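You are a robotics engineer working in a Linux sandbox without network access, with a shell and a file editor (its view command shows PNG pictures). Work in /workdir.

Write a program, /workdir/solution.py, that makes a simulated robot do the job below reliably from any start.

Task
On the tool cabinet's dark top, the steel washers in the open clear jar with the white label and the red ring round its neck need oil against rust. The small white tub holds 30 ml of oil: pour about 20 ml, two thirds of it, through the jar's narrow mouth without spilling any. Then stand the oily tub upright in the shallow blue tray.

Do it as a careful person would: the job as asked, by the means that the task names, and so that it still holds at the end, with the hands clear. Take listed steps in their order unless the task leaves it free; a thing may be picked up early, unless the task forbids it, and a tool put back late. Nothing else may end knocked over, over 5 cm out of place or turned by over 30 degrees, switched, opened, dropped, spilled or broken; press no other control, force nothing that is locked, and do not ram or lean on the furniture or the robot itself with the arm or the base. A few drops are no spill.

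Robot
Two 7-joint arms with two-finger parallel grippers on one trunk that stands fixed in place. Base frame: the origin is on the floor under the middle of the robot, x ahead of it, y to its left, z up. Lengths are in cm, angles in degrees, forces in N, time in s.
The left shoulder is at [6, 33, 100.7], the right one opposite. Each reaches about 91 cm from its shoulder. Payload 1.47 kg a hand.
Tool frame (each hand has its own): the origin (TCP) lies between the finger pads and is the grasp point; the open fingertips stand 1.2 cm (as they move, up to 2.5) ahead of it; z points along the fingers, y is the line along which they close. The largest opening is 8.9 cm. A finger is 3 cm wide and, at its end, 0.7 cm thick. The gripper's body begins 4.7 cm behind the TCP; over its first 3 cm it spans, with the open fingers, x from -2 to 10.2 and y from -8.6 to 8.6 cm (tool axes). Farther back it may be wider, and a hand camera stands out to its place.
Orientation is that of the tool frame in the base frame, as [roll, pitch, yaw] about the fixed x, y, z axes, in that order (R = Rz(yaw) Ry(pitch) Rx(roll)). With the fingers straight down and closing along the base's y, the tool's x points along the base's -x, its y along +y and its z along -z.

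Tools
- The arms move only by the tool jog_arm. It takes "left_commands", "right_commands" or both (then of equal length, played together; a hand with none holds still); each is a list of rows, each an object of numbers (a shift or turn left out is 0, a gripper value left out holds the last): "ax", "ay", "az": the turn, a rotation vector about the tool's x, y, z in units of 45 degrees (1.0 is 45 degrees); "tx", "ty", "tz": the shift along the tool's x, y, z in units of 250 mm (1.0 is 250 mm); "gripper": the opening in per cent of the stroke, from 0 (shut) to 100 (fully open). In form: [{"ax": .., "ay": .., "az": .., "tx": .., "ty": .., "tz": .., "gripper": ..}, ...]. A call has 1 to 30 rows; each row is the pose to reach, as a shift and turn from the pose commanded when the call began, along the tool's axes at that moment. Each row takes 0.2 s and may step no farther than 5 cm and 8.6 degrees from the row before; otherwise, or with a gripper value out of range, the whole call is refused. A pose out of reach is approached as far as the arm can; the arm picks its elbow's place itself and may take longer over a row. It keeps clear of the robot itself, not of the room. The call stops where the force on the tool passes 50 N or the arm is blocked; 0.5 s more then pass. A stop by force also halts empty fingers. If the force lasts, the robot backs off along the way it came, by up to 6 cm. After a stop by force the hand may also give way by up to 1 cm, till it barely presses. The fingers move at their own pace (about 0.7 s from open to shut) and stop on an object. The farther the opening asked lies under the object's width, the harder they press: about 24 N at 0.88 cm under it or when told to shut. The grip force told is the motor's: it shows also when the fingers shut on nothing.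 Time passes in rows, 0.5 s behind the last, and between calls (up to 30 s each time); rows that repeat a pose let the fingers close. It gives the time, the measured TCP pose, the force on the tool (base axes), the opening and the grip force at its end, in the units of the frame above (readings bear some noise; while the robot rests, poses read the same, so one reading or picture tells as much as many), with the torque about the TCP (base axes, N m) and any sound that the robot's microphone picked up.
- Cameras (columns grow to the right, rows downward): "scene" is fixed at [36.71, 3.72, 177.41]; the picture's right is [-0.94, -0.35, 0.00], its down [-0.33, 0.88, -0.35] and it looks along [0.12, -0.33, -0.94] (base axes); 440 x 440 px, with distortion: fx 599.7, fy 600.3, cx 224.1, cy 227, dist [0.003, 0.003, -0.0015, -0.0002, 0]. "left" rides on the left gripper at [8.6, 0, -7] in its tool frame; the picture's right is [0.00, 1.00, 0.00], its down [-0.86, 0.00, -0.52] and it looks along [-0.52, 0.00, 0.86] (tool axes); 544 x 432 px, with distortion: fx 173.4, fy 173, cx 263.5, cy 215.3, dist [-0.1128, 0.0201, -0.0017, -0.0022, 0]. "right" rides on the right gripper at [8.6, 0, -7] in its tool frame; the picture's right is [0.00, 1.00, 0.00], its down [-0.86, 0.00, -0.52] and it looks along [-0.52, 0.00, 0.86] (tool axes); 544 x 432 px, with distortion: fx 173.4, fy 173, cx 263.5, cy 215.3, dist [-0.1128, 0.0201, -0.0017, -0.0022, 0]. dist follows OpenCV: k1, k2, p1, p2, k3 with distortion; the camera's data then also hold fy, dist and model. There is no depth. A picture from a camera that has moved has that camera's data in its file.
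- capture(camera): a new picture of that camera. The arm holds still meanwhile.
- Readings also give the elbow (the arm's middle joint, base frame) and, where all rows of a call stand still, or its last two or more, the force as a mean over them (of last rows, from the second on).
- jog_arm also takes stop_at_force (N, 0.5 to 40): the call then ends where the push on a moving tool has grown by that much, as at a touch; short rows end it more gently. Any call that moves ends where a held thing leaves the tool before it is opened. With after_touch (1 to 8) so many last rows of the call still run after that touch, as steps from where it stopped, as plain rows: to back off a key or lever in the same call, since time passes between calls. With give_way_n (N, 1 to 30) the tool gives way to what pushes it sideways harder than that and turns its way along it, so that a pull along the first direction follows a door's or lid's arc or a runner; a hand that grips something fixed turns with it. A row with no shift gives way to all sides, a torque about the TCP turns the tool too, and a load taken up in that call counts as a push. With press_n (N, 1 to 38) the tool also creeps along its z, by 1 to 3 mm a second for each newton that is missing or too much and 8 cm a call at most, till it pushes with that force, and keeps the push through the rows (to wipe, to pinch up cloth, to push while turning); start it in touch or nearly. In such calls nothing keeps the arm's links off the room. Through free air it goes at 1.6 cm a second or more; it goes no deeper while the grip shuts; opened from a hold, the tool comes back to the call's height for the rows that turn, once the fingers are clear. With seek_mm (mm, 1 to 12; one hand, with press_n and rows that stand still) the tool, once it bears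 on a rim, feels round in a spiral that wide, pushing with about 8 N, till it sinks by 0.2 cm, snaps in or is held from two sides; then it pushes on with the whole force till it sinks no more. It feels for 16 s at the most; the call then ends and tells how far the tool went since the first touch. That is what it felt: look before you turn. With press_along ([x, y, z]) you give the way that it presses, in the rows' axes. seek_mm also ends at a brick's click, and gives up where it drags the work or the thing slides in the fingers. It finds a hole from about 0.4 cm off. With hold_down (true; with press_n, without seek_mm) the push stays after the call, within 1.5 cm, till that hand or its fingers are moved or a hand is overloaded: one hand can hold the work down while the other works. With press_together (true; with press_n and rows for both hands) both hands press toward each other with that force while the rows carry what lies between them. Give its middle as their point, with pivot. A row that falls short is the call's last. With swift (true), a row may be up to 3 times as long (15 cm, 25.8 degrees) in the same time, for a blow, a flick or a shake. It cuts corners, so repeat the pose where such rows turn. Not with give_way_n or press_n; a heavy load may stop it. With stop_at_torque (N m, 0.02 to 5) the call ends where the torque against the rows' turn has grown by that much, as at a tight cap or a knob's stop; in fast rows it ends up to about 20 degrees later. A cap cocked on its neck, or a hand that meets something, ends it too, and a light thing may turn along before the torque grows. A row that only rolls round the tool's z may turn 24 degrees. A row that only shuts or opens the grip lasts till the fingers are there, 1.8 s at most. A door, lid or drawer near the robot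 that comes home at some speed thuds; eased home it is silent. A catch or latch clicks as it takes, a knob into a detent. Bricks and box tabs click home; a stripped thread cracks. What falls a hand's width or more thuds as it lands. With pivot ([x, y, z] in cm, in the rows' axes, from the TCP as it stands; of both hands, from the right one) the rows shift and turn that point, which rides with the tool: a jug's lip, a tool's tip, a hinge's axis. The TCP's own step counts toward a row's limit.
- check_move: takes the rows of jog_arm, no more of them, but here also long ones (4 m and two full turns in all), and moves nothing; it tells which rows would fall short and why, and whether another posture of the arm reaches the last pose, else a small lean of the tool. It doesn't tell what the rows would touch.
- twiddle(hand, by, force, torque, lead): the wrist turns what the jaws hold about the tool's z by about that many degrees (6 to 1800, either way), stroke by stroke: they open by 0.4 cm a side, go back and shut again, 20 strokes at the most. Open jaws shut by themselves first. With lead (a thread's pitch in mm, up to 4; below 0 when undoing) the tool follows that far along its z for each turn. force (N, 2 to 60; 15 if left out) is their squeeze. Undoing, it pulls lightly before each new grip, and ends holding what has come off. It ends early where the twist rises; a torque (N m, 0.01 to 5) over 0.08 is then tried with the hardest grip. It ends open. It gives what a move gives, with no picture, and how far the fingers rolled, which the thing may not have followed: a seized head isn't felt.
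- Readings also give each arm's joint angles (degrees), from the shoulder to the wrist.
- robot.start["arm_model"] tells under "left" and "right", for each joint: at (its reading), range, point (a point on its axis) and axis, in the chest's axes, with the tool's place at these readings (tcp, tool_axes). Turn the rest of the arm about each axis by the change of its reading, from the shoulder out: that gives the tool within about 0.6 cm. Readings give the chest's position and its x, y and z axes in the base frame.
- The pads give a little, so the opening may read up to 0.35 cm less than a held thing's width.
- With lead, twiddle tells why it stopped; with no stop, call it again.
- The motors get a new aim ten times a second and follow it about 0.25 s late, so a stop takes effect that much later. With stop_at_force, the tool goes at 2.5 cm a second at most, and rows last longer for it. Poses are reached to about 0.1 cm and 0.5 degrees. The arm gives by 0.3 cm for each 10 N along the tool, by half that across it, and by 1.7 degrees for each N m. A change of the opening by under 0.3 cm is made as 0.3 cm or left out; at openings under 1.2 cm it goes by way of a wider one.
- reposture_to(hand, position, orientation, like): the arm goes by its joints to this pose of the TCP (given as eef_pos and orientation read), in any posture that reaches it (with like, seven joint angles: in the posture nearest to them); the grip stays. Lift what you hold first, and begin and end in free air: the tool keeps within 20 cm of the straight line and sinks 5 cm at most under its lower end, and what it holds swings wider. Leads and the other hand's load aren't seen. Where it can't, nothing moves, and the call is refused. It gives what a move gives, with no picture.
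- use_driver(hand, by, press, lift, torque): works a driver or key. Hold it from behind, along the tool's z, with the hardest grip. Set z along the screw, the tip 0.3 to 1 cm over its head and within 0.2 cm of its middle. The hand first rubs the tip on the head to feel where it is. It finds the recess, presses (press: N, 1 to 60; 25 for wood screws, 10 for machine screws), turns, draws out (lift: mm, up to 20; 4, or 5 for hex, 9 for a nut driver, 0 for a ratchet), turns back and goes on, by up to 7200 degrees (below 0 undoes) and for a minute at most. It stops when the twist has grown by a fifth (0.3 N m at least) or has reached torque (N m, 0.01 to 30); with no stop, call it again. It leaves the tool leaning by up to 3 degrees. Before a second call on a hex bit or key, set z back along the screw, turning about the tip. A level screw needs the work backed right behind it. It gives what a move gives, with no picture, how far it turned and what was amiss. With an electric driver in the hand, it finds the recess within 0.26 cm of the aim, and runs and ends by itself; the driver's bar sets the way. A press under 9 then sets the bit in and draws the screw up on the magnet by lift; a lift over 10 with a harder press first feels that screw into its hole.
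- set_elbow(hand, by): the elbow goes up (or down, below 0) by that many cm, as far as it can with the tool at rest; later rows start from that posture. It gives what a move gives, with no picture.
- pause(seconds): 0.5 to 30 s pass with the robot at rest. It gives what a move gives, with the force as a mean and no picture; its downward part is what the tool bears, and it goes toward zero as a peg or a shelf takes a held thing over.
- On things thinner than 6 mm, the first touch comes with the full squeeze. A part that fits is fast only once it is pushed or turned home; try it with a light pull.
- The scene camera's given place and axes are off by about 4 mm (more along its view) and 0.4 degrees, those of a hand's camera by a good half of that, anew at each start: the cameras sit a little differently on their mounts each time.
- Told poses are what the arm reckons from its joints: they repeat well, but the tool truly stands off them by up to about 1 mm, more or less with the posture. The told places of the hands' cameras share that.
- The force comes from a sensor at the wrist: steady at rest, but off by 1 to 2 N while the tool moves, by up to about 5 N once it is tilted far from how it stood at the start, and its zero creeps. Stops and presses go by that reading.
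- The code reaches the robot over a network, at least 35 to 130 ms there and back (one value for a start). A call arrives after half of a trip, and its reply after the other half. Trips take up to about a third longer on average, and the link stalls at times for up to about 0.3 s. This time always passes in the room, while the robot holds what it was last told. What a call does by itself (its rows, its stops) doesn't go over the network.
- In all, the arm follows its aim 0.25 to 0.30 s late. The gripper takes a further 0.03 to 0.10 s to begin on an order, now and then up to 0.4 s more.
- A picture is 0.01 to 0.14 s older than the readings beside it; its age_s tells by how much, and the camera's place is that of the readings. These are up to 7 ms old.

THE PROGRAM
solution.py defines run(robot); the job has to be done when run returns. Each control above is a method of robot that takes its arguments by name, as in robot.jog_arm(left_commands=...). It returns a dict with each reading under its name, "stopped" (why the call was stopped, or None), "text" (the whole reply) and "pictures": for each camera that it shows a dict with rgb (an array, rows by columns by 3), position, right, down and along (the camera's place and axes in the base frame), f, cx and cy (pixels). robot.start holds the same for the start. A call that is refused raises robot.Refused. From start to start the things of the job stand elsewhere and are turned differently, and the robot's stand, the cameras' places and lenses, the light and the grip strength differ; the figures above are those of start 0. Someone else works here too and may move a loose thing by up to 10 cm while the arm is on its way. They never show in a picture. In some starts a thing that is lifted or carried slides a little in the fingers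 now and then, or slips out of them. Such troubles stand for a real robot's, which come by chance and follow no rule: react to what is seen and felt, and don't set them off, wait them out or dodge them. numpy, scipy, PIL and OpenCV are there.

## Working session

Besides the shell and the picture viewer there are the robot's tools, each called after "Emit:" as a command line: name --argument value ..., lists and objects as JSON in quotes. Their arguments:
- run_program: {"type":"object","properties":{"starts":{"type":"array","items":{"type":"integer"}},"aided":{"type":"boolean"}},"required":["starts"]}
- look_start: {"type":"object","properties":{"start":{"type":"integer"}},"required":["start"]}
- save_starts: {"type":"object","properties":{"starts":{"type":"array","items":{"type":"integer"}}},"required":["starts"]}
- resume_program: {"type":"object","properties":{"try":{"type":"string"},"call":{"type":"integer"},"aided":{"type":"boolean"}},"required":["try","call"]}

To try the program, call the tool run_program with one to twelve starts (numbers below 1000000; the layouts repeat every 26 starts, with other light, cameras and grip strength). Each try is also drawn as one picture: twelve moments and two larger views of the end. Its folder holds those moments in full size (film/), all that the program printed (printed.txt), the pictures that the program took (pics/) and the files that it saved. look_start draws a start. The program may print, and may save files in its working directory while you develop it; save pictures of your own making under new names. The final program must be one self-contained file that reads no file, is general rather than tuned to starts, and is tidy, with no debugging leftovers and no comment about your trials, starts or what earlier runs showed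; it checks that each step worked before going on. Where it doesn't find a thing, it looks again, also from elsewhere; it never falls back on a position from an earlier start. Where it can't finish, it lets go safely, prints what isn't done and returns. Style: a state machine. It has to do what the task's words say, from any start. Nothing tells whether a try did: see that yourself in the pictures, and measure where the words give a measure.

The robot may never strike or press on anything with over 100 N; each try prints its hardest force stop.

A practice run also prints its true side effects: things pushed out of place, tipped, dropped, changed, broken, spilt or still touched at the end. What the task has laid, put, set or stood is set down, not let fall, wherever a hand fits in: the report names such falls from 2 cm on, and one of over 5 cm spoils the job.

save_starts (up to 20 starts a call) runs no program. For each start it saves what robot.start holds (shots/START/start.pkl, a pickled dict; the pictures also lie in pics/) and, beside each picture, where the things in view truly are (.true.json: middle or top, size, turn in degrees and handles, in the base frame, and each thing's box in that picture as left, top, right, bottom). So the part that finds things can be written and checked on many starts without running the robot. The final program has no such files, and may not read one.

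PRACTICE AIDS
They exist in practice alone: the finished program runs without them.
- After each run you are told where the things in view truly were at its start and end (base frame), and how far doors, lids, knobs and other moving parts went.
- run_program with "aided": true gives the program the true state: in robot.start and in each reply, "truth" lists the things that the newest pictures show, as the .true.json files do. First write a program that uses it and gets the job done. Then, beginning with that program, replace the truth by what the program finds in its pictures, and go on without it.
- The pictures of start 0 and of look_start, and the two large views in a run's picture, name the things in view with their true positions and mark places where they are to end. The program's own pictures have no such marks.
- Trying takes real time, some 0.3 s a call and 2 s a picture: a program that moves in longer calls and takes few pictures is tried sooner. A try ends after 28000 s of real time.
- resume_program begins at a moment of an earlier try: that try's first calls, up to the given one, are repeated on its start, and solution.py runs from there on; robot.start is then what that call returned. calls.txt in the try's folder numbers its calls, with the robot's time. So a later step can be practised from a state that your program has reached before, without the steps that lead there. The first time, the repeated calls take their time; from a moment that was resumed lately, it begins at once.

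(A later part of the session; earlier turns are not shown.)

View /workdir/pics/m0.png

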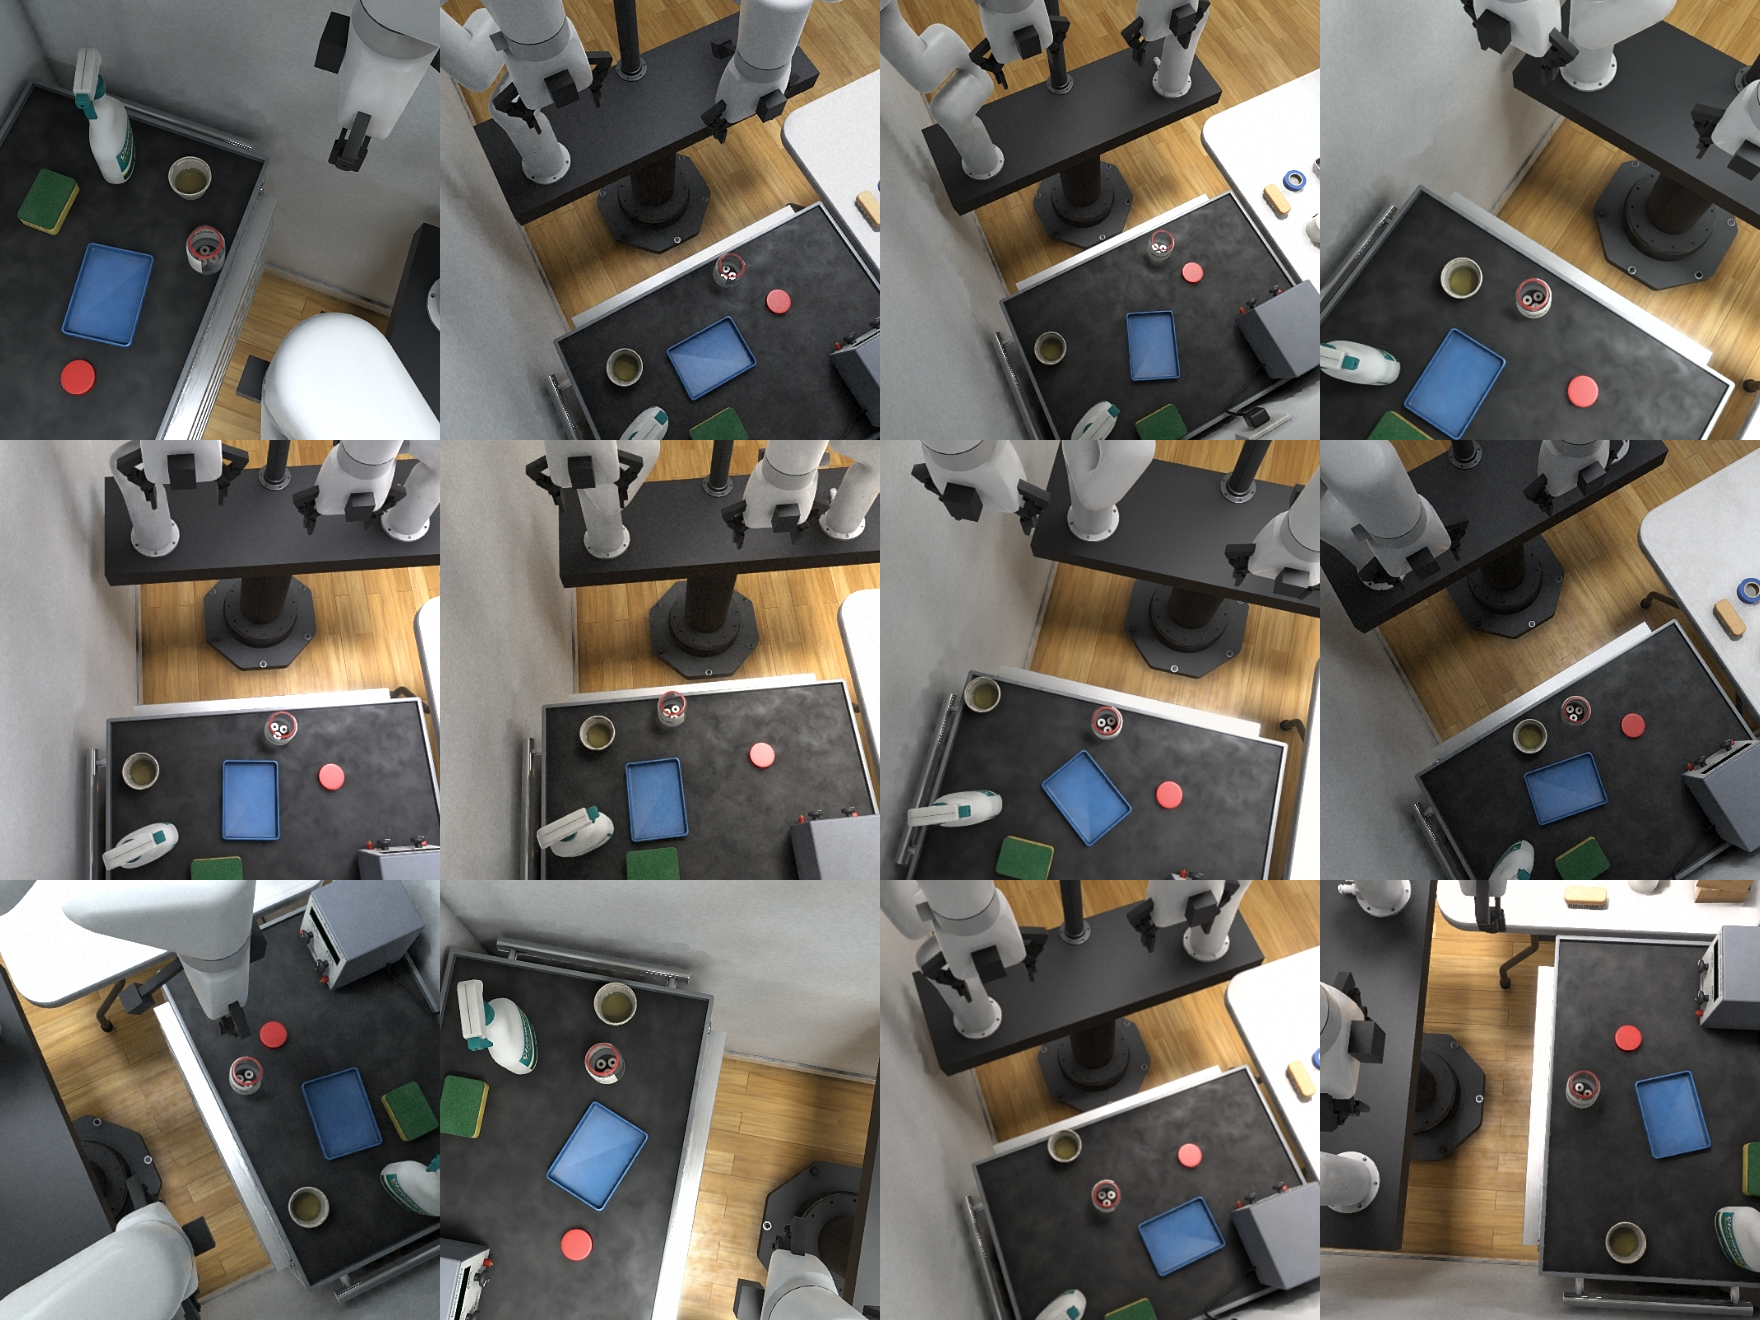

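View /workdir/pics/m12.png

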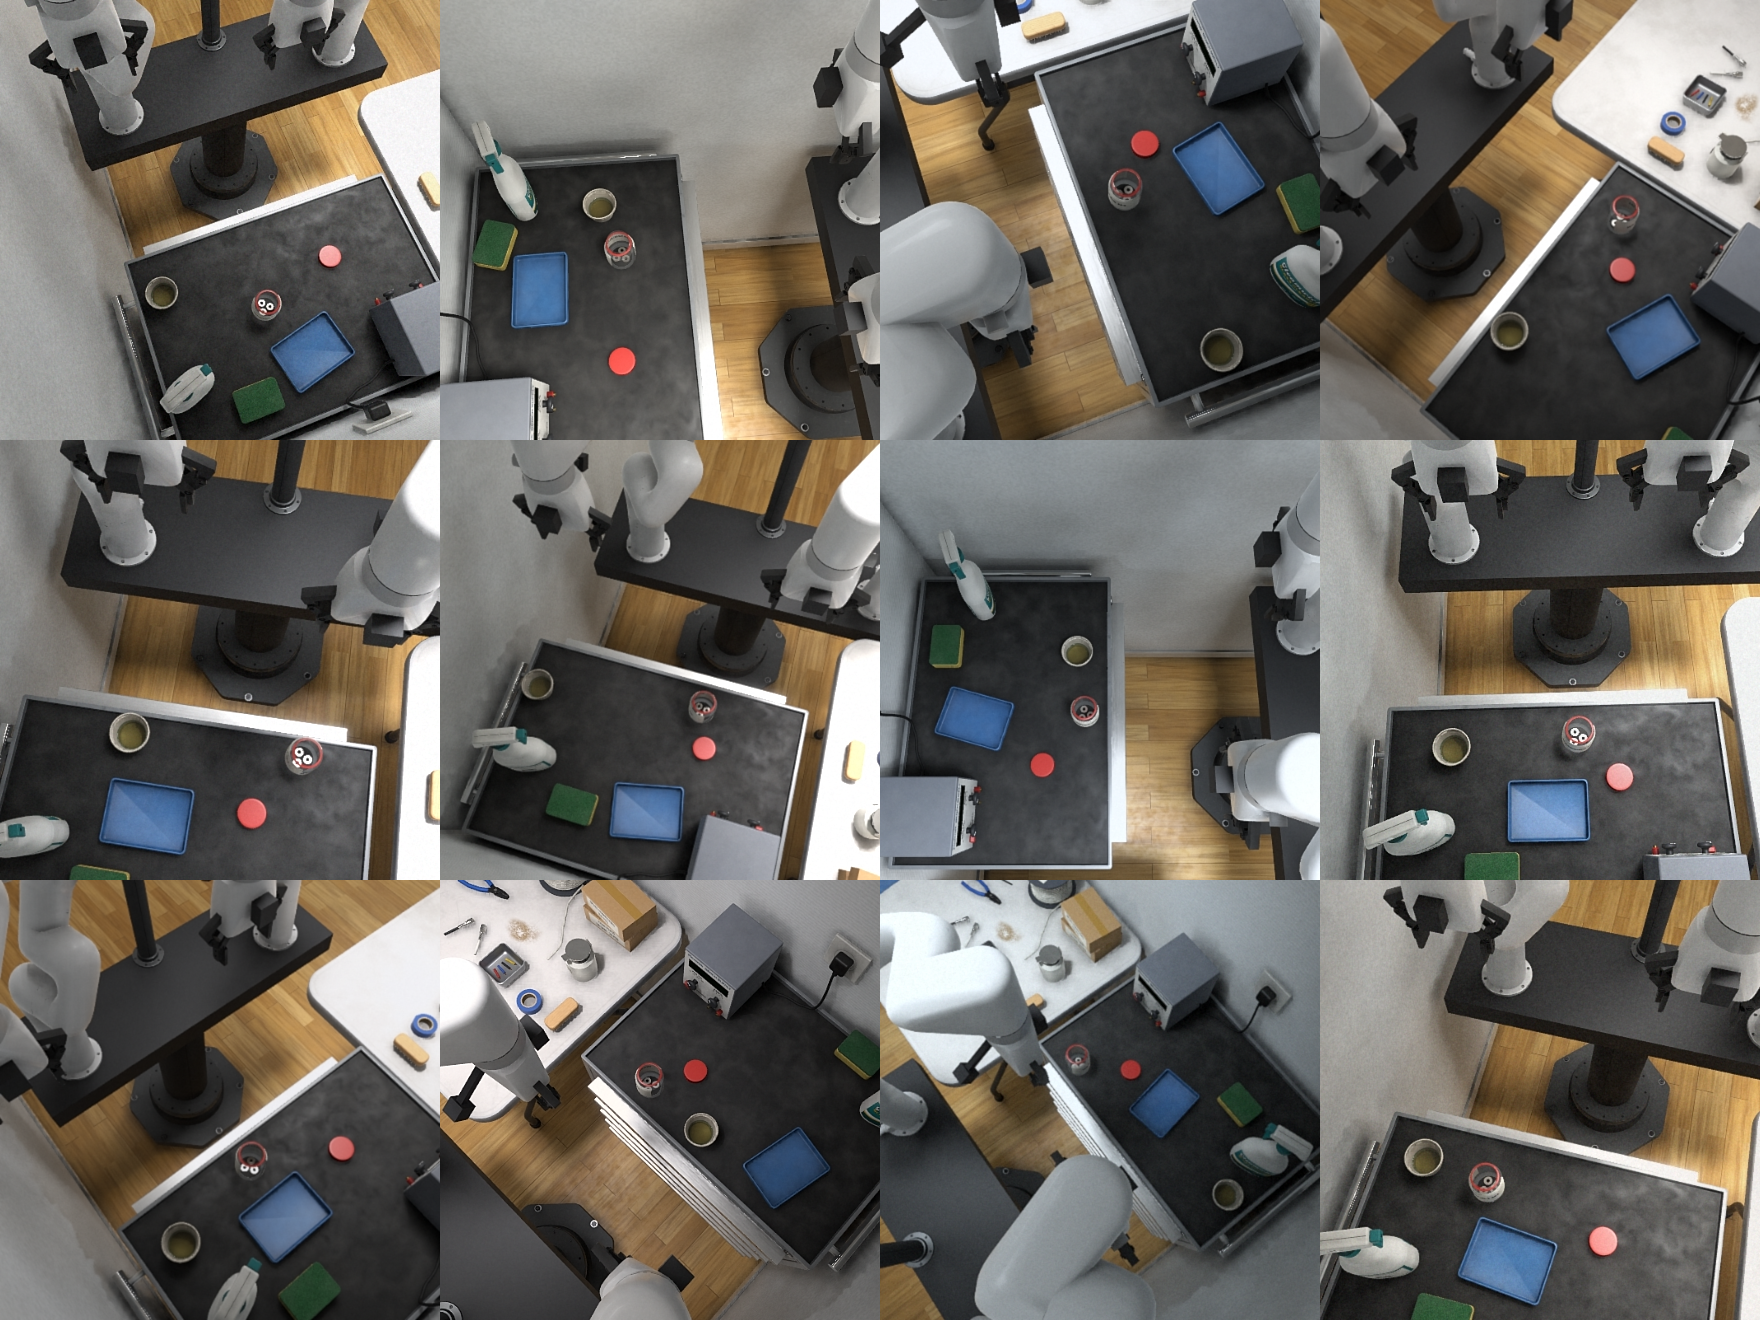

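```bash
mkdir -p /workdir/dev && cd /workdir && cat > dev/base.py <<'E'
import numpy as np, cv2, pickle
from scipy.spatial.transform import Rotation as Rot

def tool_axes(heading, lean):
    """fingers point along heading, leaning `lean` degrees from straight down; camera on top/ahead"""
    h, l = np.radians(heading), np.radians(lean)
    d = np.array([np.cos(h), np.sin(h), 0.]); up = np.array([0, 0, 1.])
    z = d*np.sin(l) - up*np.cos(l)
    x = d*np.cos(l) + up*np.sin(l)
    return np.column_stack([x, np.cross(z, x), z])

class Arm:
    def __init__(s, robot, side):
        s.robot, s.side, s.r = robot, side, robot.start
    @property
    def p(s): return np.array(s.r[s.side+'_eef_pos'])
    @property
    def R(s): return Rot.from_euler('xyz', s.r[s.side+'_orientation'], degrees=True).as_matrix()
    def play(s, poses, grip=None, **kw):
        for i in range(0, len(poses), 30):
            p0, R0 = s.p, s.R
            rows = []
            for p, R in poses[i:i+30]:
                t = R0.T@(p-p0)/25; a = Rot.from_matrix(R0.T@R).as_rotvec(degrees=True)/45
                row = dict(zip(['tx','ty','tz','ax','ay','az'], map(float, [*t, *a])))
                if grip is not None: row['gripper'] = grip
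                rows.append(row)
            s.r = s.robot.jog_arm(**{s.side+'_commands': rows}, **kw)
            if s.r['stopped']: print('STOP', s.r['stopped']); break
        return s.r
    def go(s, p, R, step=3., turn=6., **kw):
        p = np.array(p, float); p0, R0 = s.p, s.R
        rv = Rot.from_matrix(R0.T@R).as_rotvec(degrees=True)
        n = int(max(1, np.ceil(np.linalg.norm(p-p0)/step), np.ceil(np.linalg.norm(rv)/turn)))
        return s.play([(p0+(p-p0)*k/n, R0@Rot.from_rotvec(rv*k/n, degrees=True).as_matrix()) for k in range(1, n+1)], **kw)
    def grip(s, g):
        s.r = s.robot.jog_arm(**{s.side+'_commands': [{'gripper': g}]}); return s.r
E
cat dev/base.py > solution.py; cat >> solution.py <<'E'

def run(robot):
    print(robot.start['truth'])
    T = {t['name']: t for t in robot.start['truth']}
    a = Arm(robot, 'right')
    tub = np.array(T['tub']['centre']); jar = np.array(T['washer jar']['centre'])
    log = []
    def shot(*cams):
        for c in cams:
            r = robot.capture(camera=c); log.append(r)
    a.go([42, -28, 115], tool_axes(90, 0)); print(a.r['text'], a.r['pictures'].keys())
    a.go([45, -28, 112], tool_axes(10, 20)); print(a.r['text'])
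    shot('right', 'scene')
    print(log[-1].keys(), log[-1]['text'])
    R = tool_axes(10, 45)
    a.go(tub+[0,0,12]-R[:,2]*3, R); shot('right', 'scene', 'left')
    a.go(tub+[0,0,5]-R[:,2]*3, R); shot('right')
    a.go(tub+[0,0,0.8]-R[:,2]*6, R); shot('right')
    a.go(tub+[0,0,0.8], R, step=1); shot('right', 'left')
    print(a.r['text'])
    a.grip(65); print(a.r['text']); shot('right')
    a.go(a.p+[0,0,3], R, step=.5); print(a.r['text']); shot('right', 'scene', 'left')
    print(a.r['truth'])
    print(robot.pause(seconds=3)['text'])
    a.go(a.p-[0,0,3], R, step=.5); a.grip(100)
    a.go(a.p-R[:,2]*6+[0,0,10], R)
    a.go(jar+[-3,0,10], R); shot('right')
    a.go(jar+[-9,0,7], tool_axes(10,70)); shot('right')
    pickle.dump(log, open('log.pkl', 'wb'))
E
```

```text
(no output)
```

Emit:
run_program --starts '[19]' --aided true

```text
start 19: the program ran to its end; ended at 31 s after 29 calls; force stops 0; side effects: none; picture: runs/003_start19/film.png
truly, at the start (base frame, cm): tub middle [59.9, -29.5, 87.2], turned -151.0 degrees; washer jar middle [58.1, -5.6, 89.6], turned 81.0 degrees; parts tray middle [71.7, -11.7, 85.9], turned -91.0 degrees
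truly, at the end (base frame, cm): tub middle [59.9, -29.4, 87.2], turned -151.0 degrees; washer jar middle [58.1, -5.6, 89.6], turned 81.0 degrees; parts tray middle [71.7, -11.7, 85.9], turned -91.0 degrees; washer middle [57.0, -6.0, 85.5], turned 81.0 degrees; washer middle [58.3, -4.5, 85.5], turned 81.0 degrees; washer middle [59.0, -6.3, 85.5], turned 81.0 degrees; jar lid middle [66.0, 2.0, 85.7], turned -90.0 degrees; top tool cabinet drawer middle [63.8, -10.0, 75.3], slid to 0.0 (shut 0.0, open 37.5); supply amps knob middle [78.8, 8.9, 91.0], turned to -45.0 degrees (shut -45.0, open 45.0); second tool cabinet drawer middle [63.8, -10.0, 64.4], slid to 0.0 (shut 0.0, open 37.5); supply volts knob middle [78.8, 15.1, 91.0], turned to -45.0 degrees (shut -45.0, open 45.0); spray bottle trigger middle [73.9, -30.5, 107.5], turned to -0.0 degrees (shut 0.0, open 20.0); sponge middle [82.1, -22.0, 86.6]; spray bottle middle [75.1, -34.0, 98.5], turned -70.0 degrees; supply power switch middle [79.7, 16.8, 87.5], turned to -14.0 degrees (shut -14.0, open 14.0); bench power supply middle [86.9, 12.0, 92.3], turned -90.0 degrees
truly, parts that move: spray bottle trigger turns from 0 (shut) to 20 (open) degrees: -0 at the start, -0 to -0 on the way, -0 at the end; top tool cabinet drawer slides from 0 (shut) to 375 (open) mm: 0 at the start, 0 to 0 on the way, 0 at the end; second tool cabinet drawer slides from 0 (shut) to 375 (open) mm: 0 at the start, 0 to 0 on the way, 0 at the end; supply amps knob turns from -45 (shut) to 45 (open) degrees: -45 at the start, -45 to -45 on the way, -45 at the end; third tool cabinet drawer slides from 0 (shut) to 375 (open) mm: 0 at the start, 0 to 0 on the way, 0 at the end; supply volts knob turns from -45 (shut) to 45 (open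) degrees: -45 at the start, -45 to -45 on the way, -45 at the end; supply power switch turns from -14 (shut) to 14 (open) degrees: -14 at the start, -14 to -14 on the way, -14 at the end
ottle', 'centre': [75.1, -34.0, 98.5], 'size': [11.1, 5.8, 27.0], 'yaw': -70.0, 'tilt': 0, 'foot_top_z': [85.0, 112.0]}, {'name': 'washer', 'centre': [59.0, -6.3, 85.5], 'size': [1.6, 1.5, 0.2], 'yaw': 81.0, 'tilt': 0, 'foot_top_z': [85.4, 85.6]}, {'name': 'sponge', 'centre': [82.1, -22.0, 86.6], 'corners': [[85.1, -26.5, 85.3], [85.1, -17.5, 85.3], [79.1, -17.5, 85.3], [79.1, -26.5, 87.9]], 'top_z': 88.2}, {'name': 'washer', 'centre': [57.0, -6.0, 85.5], 'size': [1.6, 1.5, 0.2], 'yaw': 81.0, 'tilt': 0, 'foot_top_z': [85.4, 85.6]}, {'name': 'top tool cabinet drawer', 'centre': [63.8, -10.0, 75.3], 'handles': [[47.8, -10.0, 80.2]], 'moves': 'slides', 'axis': [-1.0, 0.0, 0.0], 'now': 0.0, 'shut_open': [0.0, 37.5]}, {'name': 'washer', 'centre': [58.3, -4.5, 85.5], 'size': [1.6, 1.5, 0.2], 'yaw': 81.0, 'tilt': 0, 'foot_top_z': [85.4, 85.6]}, {'name': 'jar lid', 'centre': [66.0, 2.0, 85.7], 'size': [5.1, 5.1, 1.5], 'yaw': -90.0, 'tilt': 0, 'foot_top_z': [85.0, 86.5]}, {'name': 'second tool cabinet drawer', 'centre': [63.8, -10.0, 64.4], 'handles': [[47.8, -10.0, 69.3]], 'moves': 'slides', 'axis': [-1.0, 0.0, 0.0], 'now': 0.0, 'shut_open': [0.0, 37.5]}, {'name': 'third tool cabinet drawer', 'centre': [63.8, -10.0, 53.5], 'handles': [[47.8, -10.0, 58.4]], 'moves': 'slides', 'axis': [-1.0, 0.0, 0.0], 'now': 0.0, 'shut_open': [0.0, 37.5]}, {'name': 'supply amps knob', 'centre': [78.8, 8.9, 91.0], 'handles': [[78.5, 8.9, 91.0]], 'moves': 'turns', 'axis': [1.0, 0.0, 0.0], 'pivot': [80.0, 8.9, 91.0], 'now': -45.0, 'shut_open': [-45.0, 45.0]}, {'name': 'bench power supply cord', 'centre': [94.8, -4.0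, 89.4], 'corners': [[96.2, -7.6, 93.6], [91.5, 4.9, 88.0], [91.5, 4.9, 88.0], [95.8, -7.9, 88.6]], 'top_z': 100.0}]
time_s: 21.9
left_eef_pos: [31.3, 6.72, 123.41]
left_orientation: [180.0, 0.0, 179.9]
left_force: [-0.2, -0.2, 0.1]
left_mean force: [-0.13, -0.14, 0.01]
left_ft_torque: [0.03, -0.04, 0.01]
left_finger_gap: 8.87
left_finger_force: 0.0
left_joint angles: [32.2, -13.3, 10.8, 85.6, 2.6, 107.5, -136.6]
left_elbow: [3.99, 33.1, 130.4]
right_eef_pos: [59.89, -29.47, 90.89]
right_orientation: [-179.7, -45.1, 9.4]
right_force: [0.0, 0.6, -1.1]
right_mean force: [-0.13, 0.61, -1.02]
right_ft_torque: [-0.04, -0.07, -0.07]
right_finger_gap: 6.92
right_finger_force: 28.0
right_joint angles: [26.2, 7.0, -15.0, 128.3, 115.2, 0.2, -112.6]
right_elbow: [14.29, -30.41, 129.22]
chest position: [-0.0, 0.0, 100.71]
chest axes: [[1.0, 0.0, 0.0], [0.0, 1.0, 0.0], [0.0, 0.0, 1.0]]
```

```bash
cd /workdir; ls runs/003_start19 runs/003_start19/pics; cat runs/003_start19/calls.txt | cut -c1-150; grep -v "^left_\|^chest" runs/003_start19/printed.txt | cut -c1-400 | head -90
```

```text
runs/003_start19:
calls.txt
film
film.png
log.pkl
pics
printed.txt
solution.py

runs/003_start19/pics:
000_left.json
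000_left.png
000_right.json
000_right.png
000_scene.json
000_scene.png
004_right.json
004_right.png
005_scene.json
005_scene.png
007_right.json
007_right.png
008_scene.json
008_scene.png
009_left.json
009_left.png
011_right.json
011_right.png
013_right.json
013_right.png
015_right.json
015_right.png
016_left.json
016_left.png
019_right.json
019_right.png
021_right.json
021_right.png
022_scene.json
022_scene.png
023_left.json
023_left.png
031_right.json
031_right.png
033_right.json
033_right.png
1 3.6 s jog_arm
2 7.1 s jog_arm
3 7.2 s capture
4 7.3 s capture
5 9.4 s jog_arm
6 9.5 s capture
7 9.6 s capture
8 9.8 s capture
9 11.1 s jog_arm
10 11.2 s capture
11 12.3 s jog_arm
12 12.4 s capture
13 14.5 s jog_arm
14 14.6 s capture
15 14.7 s capture
16 16.0 s jog_arm
17 16.1 s capture
18 18.0 s jog_arm
19 18.1 s capture
20 18.2 s capture
21 18.3 s capture
22 21.9 s pause
23 23.8 s jog_arm
24 25.1 s jog_arm
25 26.9 s jog_arm
26 29.4 s jog_arm
27 29.5 s capture
28 31.2 s jog_arm
29 31.3 s capture
[{'name': 'tub', 'centre': [59.9, -29.5, 87.2], 'size': [7.0, 6.7, 4.5], 'yaw': -151.0, 'tilt': 0, 'foot_top_z': [85.0, 89.5]}, {'name': 'washer jar', 'centre': [58.1, -5.6, 89.6], 'size': [6.0, 6.0, 9.3], 'yaw': 81.0, 'tilt': 0, 'foot_top_z': [85.0, 94.3]}, {'name': 'parts tray', 'centre': [71.7, -11.7, 85.9], 'size': [15.0, 11.0, 1.8], 'yaw': -91.0, 'tilt': 0, 'foot_top_z': [85.0, 86.8]}]
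time_s: 3.6
right_eef_pos: [42.02, -27.97, 115.04]
right_orientation: [-179.9, 0.2, 89.9]
right_force: [-0.3, 0.3, 0.3]
right_ft_torque: [-0.04, -0.05, 0.0]
right_finger_gap: 8.87
right_finger_force: 0.1
right_joint angles: [5.5, -19.7, 2.0, 106.5, 0.5, 93.3, -82.5]
right_elbow: [1.1, -33.29, 130.09]
right joints allow a turn about the tool's z of: [330.0, -100.0]
time_s: 7.1
right_eef_pos: [44.98, -27.97, 111.94]
right_orientation: [-179.7, -20.0, 10.3]
right_force: [-0.1, 0.8, 0.0]
right_ft_torque: [-0.11, -0.03, -0.05]
right_finger_gap: 8.87
right_finger_force: 0.1
right_joint angles: [-10.8, -33.1, 12.6, 127.7, 11.4, 65.2, -12.4]
right_elbow: [-5.29, -29.71, 127.99]
right joints allow a turn about the tool's z of: [230.0, -220.0]
dict_keys(['stopped', 'text', 'taken', 'truth', 'pictures']) taken
time_s: 14.5
right_eef_pos: [59.91, -29.45, 87.93]
right_orientation: [-179.6, -44.7, 9.8]
right_force: [-0.1, 1.1, -0.5]
right_ft_torque: [-0.1, -0.06, -0.11]
right_finger_gap: 8.87
right_finger_force: 0.1
right_joint angles: [28.3, 11.2, -18.9, 126.9, 126.7, 3.7, -124.3]
right_elbow: [16.12, -29.51, 128.49]
right joints allow a turn about the tool's z of: [360.0, -120.0]
time_s: 16.0
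right_eef_pos: [59.89, -29.48, 87.95]
right_orientation: [-179.6, -44.7, 9.7]
right_force: [0.0, 0.4, 0.3]
right_mean force: [-0.06, 0.49, -0.15]
right_ft_torque: [-0.05, -0.06, -0.07]
right_finger_gap: 6.92
right_finger_force: 28.1
right_joint angles: [28.3, 11.1, -18.9, 126.9, 126.8, 3.7, -124.3]
right_elbow: [16.12, -29.51, 128.49]
right joints allow a turn about the tool's z of: [360.0, -120.0]
time_s: 18.0
right_eef_pos: [59.88, -29.49, 90.9]
right_orientation: [-179.8, -45.1, 9.4]
right_force: [0.0, 0.6, -0.9]
right_ft_torque: [-0.05, -0.06, -0.08]
right_finger_gap: 6.92
right_finger_force: 28.2
right_joint angles: [26.2, 7.0, -15.0, 128.3, 115.2, 0.2, -112.6]
right_elbow: [14.29, -30.41, 129.22]
right joints allow a turn about the tool's z of: [360.0, -60.0]
[{'name': 'tub', 'centre': [59.9, -29.4, 90.2], 'size': [7.0, 6.7, 4.5], 'yaw': -151.0, 'tilt': 0, 'foot_top_z': [87.9, 92.5]}, {'name': 'washer jar', 'centre': [58.1, -5.6, 89.6], 'size': [6.0, 6.0, 9.3], 'yaw': 81.0, 'tilt': 0, 'foot_top_z': [85.0, 94.3]}, {'name': 'parts tray', 'centre': [71.7, -11.7, 85.9], 'size': [15.0, 11.0, 1.8], 'yaw': -91.0, 'tilt': 0, 'foot_top_z': [85.0, 86.8]}, {'name
time_s: 21.9
right_eef_pos: [59.89, -29.47, 90.89]
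right_orientation: [-179.7, -45.1, 9.4]
right_force: [0.0, 0.6, -1.1]
right_mean force: [-0.13, 0.61, -1.02]
right_ft_torque: [-0.04, -0.07, -0.07]
right_finger_gap: 6.92
right_finger_force: 28.0
right_joint angles: [26.2, 7.0, -15.0, 128.3, 115.2, 0.2, -112.6]
right_elbow: [14.29, -30.41, 129.22]
```

View /workdir/runs/003_start19/film.png

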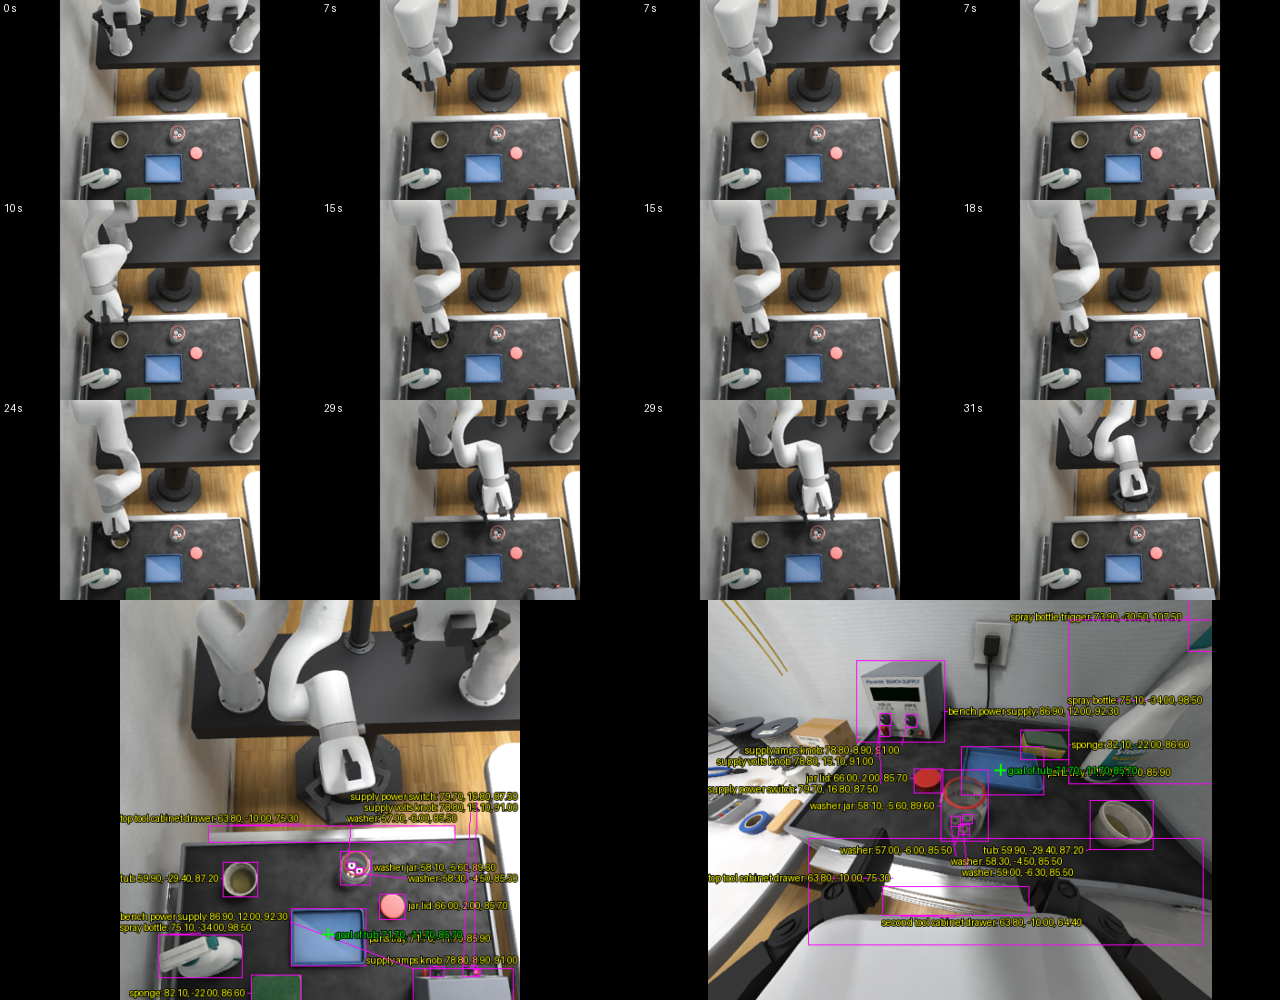

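```bash
cd /workdir; cat > dev/mont.py <<'E'
import sys
from PIL import Image
def mont(files,out,cols,crop=None,scale=1):
    ims=[Image.open(f).convert('RGB') if isinstance(f,str) else Image.fromarray(f) for f in files]
    if crop: ims=[i.crop(crop) for i in ims]
    if scale!=1: ims=[i.resize((int(i.width*scale),int(i.height*scale)),Image.BICUBIC) for i in ims]
    w=max(i.width for i in ims);h=max(i.height for i in ims)
    o=Image.new('RGB',(w*cols,h*((len(ims)+cols-1)//cols)))
    for k,i in enumerate(ims): o.paste(i,(w*(k%cols),h*(k//cols)))
    o.save(out)
E
python3 -c "
import sys; sys.path.insert(0,'dev')
from mont import *
d='runs/003_start19/pics/'
mont([d+n+'_right.png' for n in ['004','007','013','019','031','033']],'pics/a.png',3)
mont([d+n+'_right.png' for n in ['015','021']],'pics/b.png',2,(150,100,390,340),3.2)
"
```

```text
(no output)
```

View /workdir/pics/a.png

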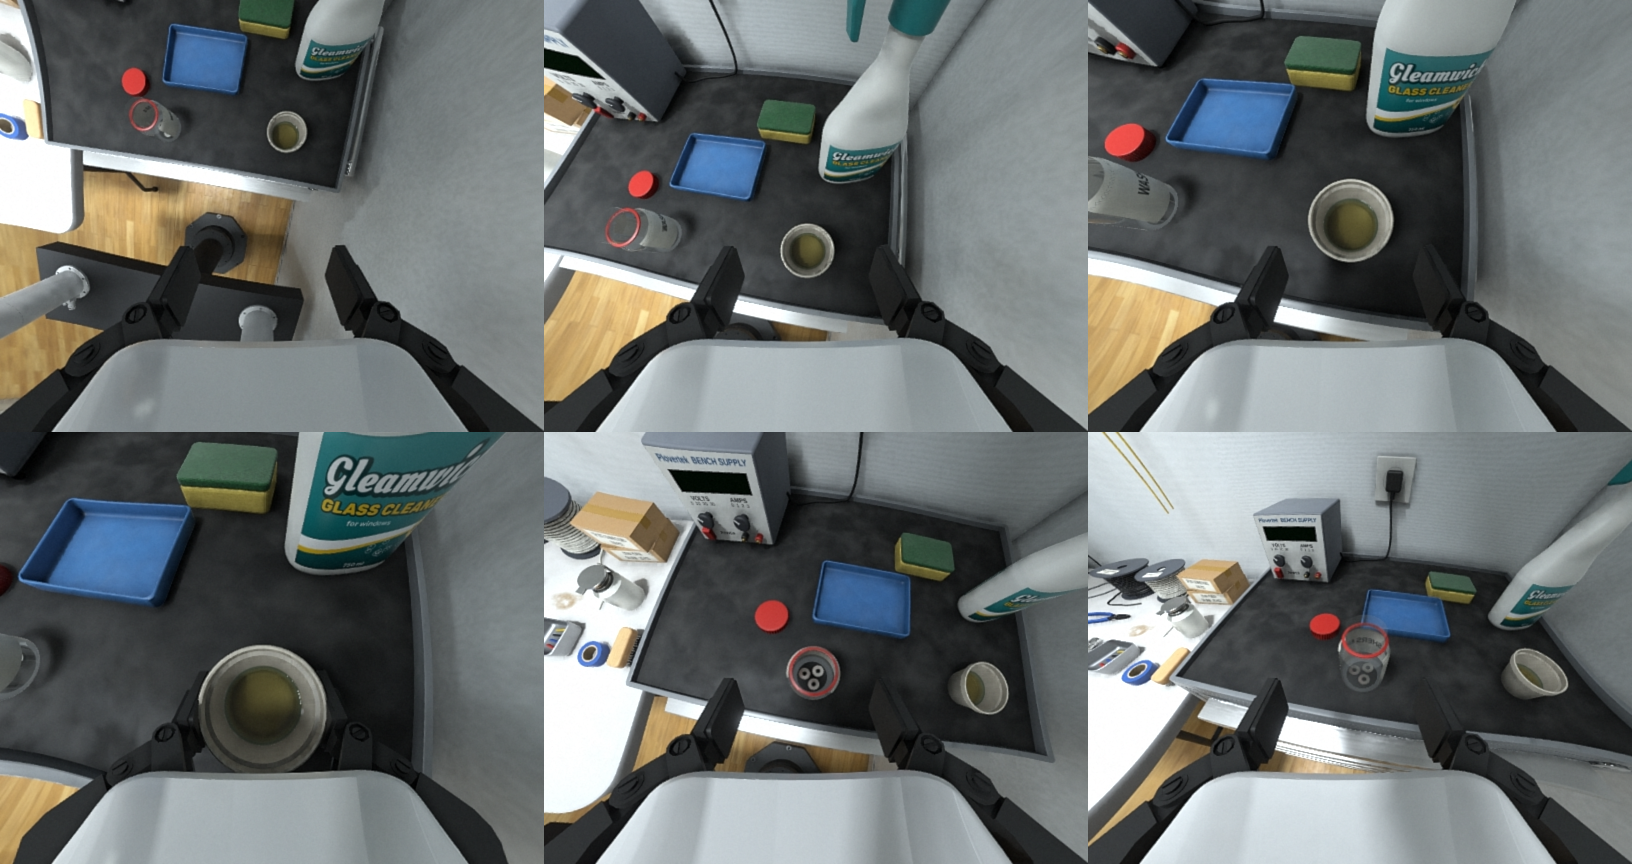

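View /workdir/pics/b.png

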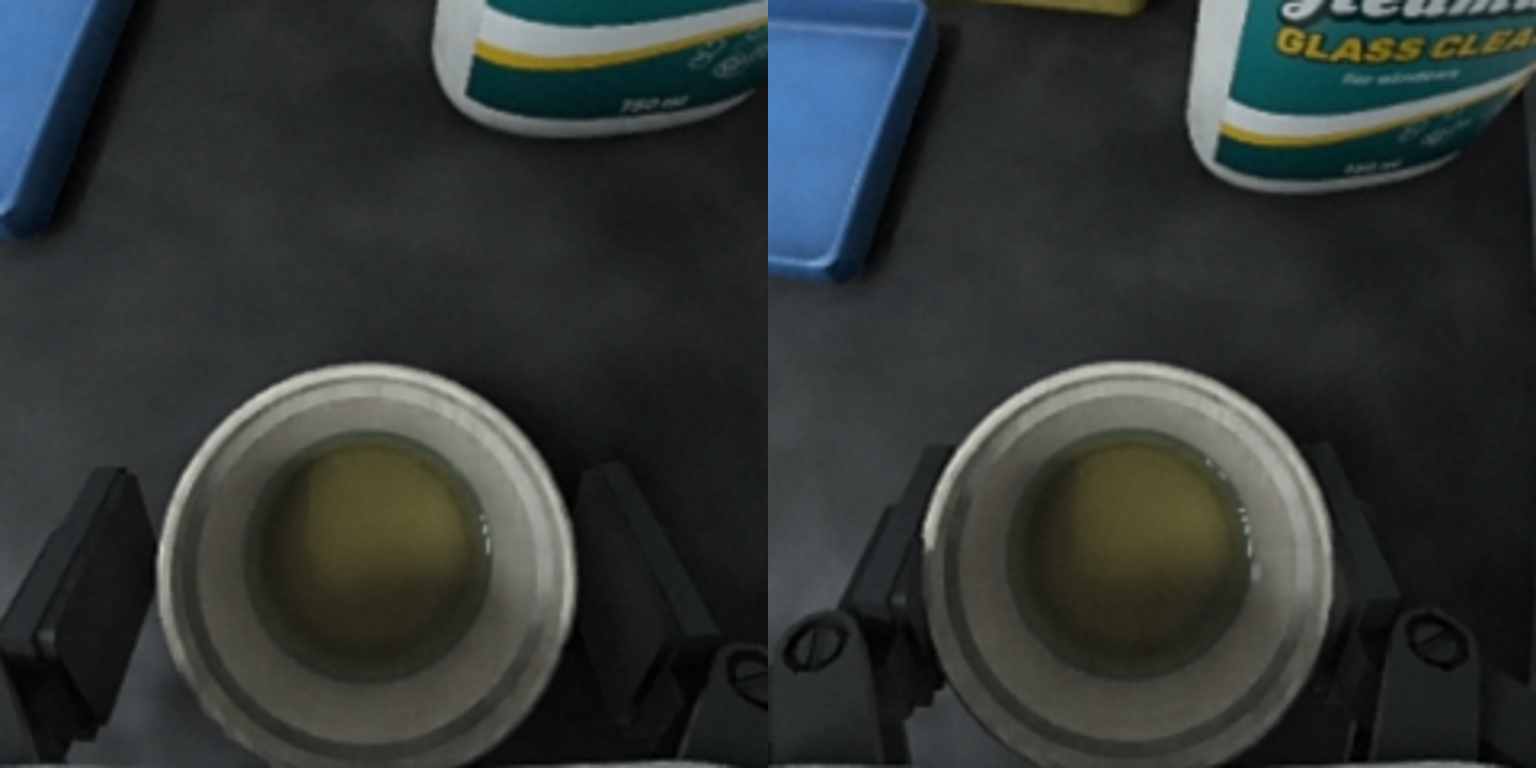

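```bash
cd /workdir; cat dev/base.py > solution.py; cat >> solution.py <<'E'

def run(robot):
    T = {t['name']: t for t in robot.start['truth']}
    a = Arm(robot, 'right'); b = Arm(robot, 'left')
    tub = np.array(T['tub']['centre']); jar = np.array(T['washer jar']['centre'])
    log = []
    def shot(tag, *cams):
        for c in cams:
            r = robot.capture(camera=c); r['tag'] = tag; r['cam'] = c; r['ra'] = a.r; log.append(r)
    a.go([42, -28, 115], tool_axes(90, 0))
    a.go([45, -28, 112], tool_axes(10, 20))
    b.go([40, 20, 115], tool_axes(90, 0))
    b.go([45, 20, 112], tool_axes(0, 20))
    b.go([52, 12, 100], tool_axes(-50, 70)); print(b.r['text'])
    b.go([54, 4, 92], tool_axes(-55, 80)); print(b.r['text'])
    R = tool_axes(10, 45)
    a.go(tub+[0,0,12]-R[:,2]*3, R)
    a.go(tub+[0,0,0.8]-R[:,2]*6, R)
    a.go(tub+[0,0,0.8], R, step=1)
    a.grip(65); shot('grip', 'right', 'left')
    a.go(a.p+[0,0,12], R, step=1); shot('lift', 'right', 'left')
    h = 25
    R = tool_axes(h, 45)
    d = np.array([np.cos(np.radians(h)), np.sin(np.radians(h)), 0]); up = np.array([0,0,1.])
    lip_tool = R.T@(d*3.4+up*1.5)
    def pose(th, dz):
        Rt = tool_axes(h, 45-th)
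        lip = np.array([jar[0], jar[1], 94.3+dz])-d*0.5
        return lip-Rt@lip_tool, Rt
    a.go(*pose(0, 7), step=1.5); shot('over', 'right', 'left')
    for th, dz in [(15, 6), (30, 4.5), (40, 3.5), (45, 2.8)]:
        a.go(*pose(th, dz), turn=2); shot(f'{th}', 'right', 'left')
    for th in range(48, 73, 3):
        a.go(*pose(th, 2.3), turn=1); shot(f'{th}', 'right', 'left')
        a.r = robot.pause(seconds=2); shot(f'{th}+', 'right', 'left')
        print(th, a.r['right_eef_pos'], a.r['right_orientation'], a.r['right_mean force'], a.r['right_joint angles'], [t for t in log[-1]['truth'] if t['name'] in ('tub', 'washer jar')])
    for th, dz in [(45, 2.8), (30, 4.5), (0, 7)]:
        a.go(*pose(th, dz), turn=2); shot(f'back{th}', 'right', 'left')
    a.go(tub+[0,0,12], tool_axes(10,45), step=1.5); shot('end', 'right', 'left', 'scene')
    a.go(tub+[0,0,0.8], tool_axes(10,45), step=1.); a.grip(100)
    a.go(a.p-a.R[:,2]*6+[0,0,10], a.R)
    pickle.dump(log, open('log.pkl', 'wb'))
E
```

```text
(no output)
```

Emit:
run_program --starts '[19]' --aided true

```text
start 19: the program ran to its end; ended at 98 s after 100 calls; force stops 0; side effects: spilled 2 ml, and the words allow no drop; picture: runs/004_start19/film.png
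truly, at the start (base frame, cm): tub middle [59.9, -29.5, 87.2], turned -151.0 degrees; washer jar middle [58.1, -5.6, 89.6], turned 81.0 degrees; parts tray middle [71.7, -11.7, 85.9], turned -91.0 degrees
truly, at the end (base frame, cm): tub middle [59.9, -29.3, 87.2], turned -150.0 degrees; washer jar middle [58.1, -5.6, 89.6], turned 81.0 degrees; parts tray middle [71.7, -11.7, 85.9], turned -91.0 degrees; spray bottle trigger middle [73.9, -30.5, 107.5], turned to -0.0 degrees (shut 0.0, open 20.0); spray bottle middle [75.1, -34.0, 98.5], turned -70.0 degrees; sponge middle [82.1, -22.0, 86.6]; top tool cabinet drawer middle [63.8, -10.0, 75.3], slid to 0.0 (shut 0.0, open 37.5); jar lid middle [66.0, 2.0, 85.7], turned -90.0 degrees; second tool cabinet drawer middle [63.8, -10.0, 64.4], slid to 0.0 (shut 0.0, open 37.5)
truly, parts that move: spray bottle trigger turns from 0 (shut) to 20 (open) degrees: -0 at the start, -0 to -0 on the way, -0 at the end; top tool cabinet drawer slides from 0 (shut) to 375 (open) mm: 0 at the start, 0 to 0 on the way, 0 at the end; second tool cabinet drawer slides from 0 (shut) to 375 (open) mm: 0 at the start, 0 to 0 on the way, 0 at the end; third tool cabinet drawer slides from 0 (shut) to 375 (open) mm: 0 at the start, 0 to 0 on the way, 0 at the end; supply amps knob turns from -45 (shut) to 45 (open) degrees: -45 at the start, -45 to -45 on the way, -45 at the end; supply volts knob turns from -45 (shut) to 45 (open) degrees: -45 at the start, -45 to -45 on the way, -45 at the end; supply power switch turns from -14 (shut) to 14 (open) degrees: -14 at the start, -14 to -14 on the way, -14 at the end
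 81.4, -8.7, 84.6, 8.4] [{'name': 'tub', 'centre': [54.3, -7.3, 97.9], 'size': [7.0, 6.7, 4.5], 'yaw': -123.0, 'tilt': 54, 'foot_top_z': [93.0, 102.8]}, {'name': 'washer jar', 'centre': [58.1, -5.6, 89.6], 'size': [6.0, 6.0, 9.3], 'yaw': 81.0, 'tilt': 0, 'foot_top_z': [85.0, 94.3]}]
57 [54.86, -7.13, 98.66] [-179.9, 11.9, 24.8] [0.06, 0.25, -0.13] [10.9, 28.2, 23.2, 76.3, -9.0, 89.4, 8.9] [{'name': 'tub', 'centre': [54.4, -7.2, 98.2], 'size': [7.0, 6.7, 4.5], 'yaw': -122.0, 'tilt': 57, 'foot_top_z': [93.2, 103.1]}, {'name': 'washer jar', 'centre': [58.1, -5.6, 89.6], 'size': [6.0, 6.0, 9.3], 'yaw': 81.0, 'tilt': 0, 'foot_top_z': [85.0, 94.3]}]
60 [54.95, -7.06, 98.8] [-180.0, 15.0, 24.8] [-0.27, -0.06, -0.3] [12.4, 32.1, 22.8, 70.1, -9.6, 95.0, 9.2] [{'name': 'tub', 'centre': [54.5, -7.2, 98.3], 'size': [7.0, 6.7, 4.5], 'yaw': -120.0, 'tilt': 60, 'foot_top_z': [93.4, 103.3]}, {'name': 'washer jar', 'centre': [58.1, -5.6, 89.6], 'size': [6.0, 6.0, 9.3], 'yaw': 81.0, 'tilt': 0, 'foot_top_z': [85.0, 94.3]}]
63 [54.99, -7.02, 98.93] [-180.0, 17.8, 25.2] [-0.11, 0.04, 0.04] [13.8, 35.6, 22.4, 64.1, -10.2, 100.1, 9.0] [{'name': 'tub', 'centre': [54.5, -7.1, 98.5], 'size': [7.0, 6.7, 4.5], 'yaw': -117.0, 'tilt': 62, 'foot_top_z': [93.5, 103.4]}, {'name': 'washer jar', 'centre': [58.1, -5.6, 89.6], 'size': [6.0, 6.0, 9.3], 'yaw': 81.0, 'tilt': 0, 'foot_top_z': [85.0, 94.3]}]
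66 [55.2, -6.97, 99.09] [179.8, 21.2, 25.1] [-0.19, 0.12, -0.14] [16.1, 41.1, 21.6, 54.9, -11.1, 107.2, 8.9] [{'name': 'tub', 'centre': [54.7, -7.1, 98.7], 'size': [7.0, 6.7, 4.5], 'yaw': -114.0, 'tilt': 66, 'foot_top_z': [93.7, 103.6]}, {'name': 'washer jar', 'centre': [58.1, -5.6, 89.6], 'size': [6.0, 6.0, 9.3], 'yaw': 81.0, 'tilt': 0, 'foot_top_z': [85.0, 94.3]}]
69 [55.2, -6.95, 99.22] [-179.9, 24.1, 24.9] [-0.13, 0.05, -0.16] [18.0, 46.3, 21.0, 45.7, -11.3, 113.8, 8.7] [{'name': 'tub', 'centre': [54.7, -7.1, 98.8], 'size': [7.0, 6.7, 4.5], 'yaw': -110.0, 'tilt': 69, 'foot_top_z': [93.9, 103.8]}, {'name': 'washer jar', 'centre': [58.1, -5.6, 89.6], 'size': [6.0, 6.0, 9.3], 'yaw': 81.0, 'tilt': 0, 'foot_top_z': [85.0, 94.3]}]
72 [55.36, -6.92, 99.35] [-180.0, 26.9, 24.8] [-0.07, -0.03, -0.1] [23.6, 59.2, 18.2, 21.6, -12.7, 126.9, 6.8] [{'name': 'tub', 'centre': [54.8, -7.1, 99.0], 'size': [7.0, 6.7, 4.5], 'yaw': -107.0, 'tilt': 72, 'foot_top_z': [94.1, 103.9]}, {'name': 'washer jar', 'centre': [58.1, -5.6, 89.6], 'size': [6.0, 6.0, 9.3], 'yaw': 81.0, 'tilt': 0, 'foot_top_z': [85.0, 94.3]}]
```

```bash
cd /workdir; python3 -c "
import sys,pickle; sys.path.insert(0,'dev')
from mont import *
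L=pickle.load(open('runs/004_start19/log.pkl','rb'))
print([(r['tag'],r['cam']) for r in L if r['cam']=='left'])
g=lambda t,c:[r['pictures'][c]['rgb'] for r in L if r['tag']==t and r['cam']==c][0]
tags=['over','30','45','51+','54+','57+','60+','63+','66+','69+','72+','back0']
mont([g(t,'right') for t in tags],'pics/a.png',4,(170,140,370,340),2)
mont([g(t,'left') for t in tags],'pics/b.png',4,(100,0,500,300),1)
"
```

```text
[('grip', 'left'), ('lift', 'left'), ('over', 'left'), ('15', 'left'), ('30', 'left'), ('40', 'left'), ('45', 'left'), ('48', 'left'), ('48+', 'left'), ('51', 'left'), ('51+', 'left'), ('54', 'left'), ('54+', 'left'), ('57', 'left'), ('57+', 'left'), ('60', 'left'), ('60+', 'left'), ('63', 'left'), ('63+', 'left'), ('66', 'left'), ('66+', 'left'), ('69', 'left'), ('69+', 'left'), ('72', 'left'), ('72+', 'left'), ('back45', 'left'), ('back30', 'left'), ('back0', 'left'), ('end', 'left')]
```

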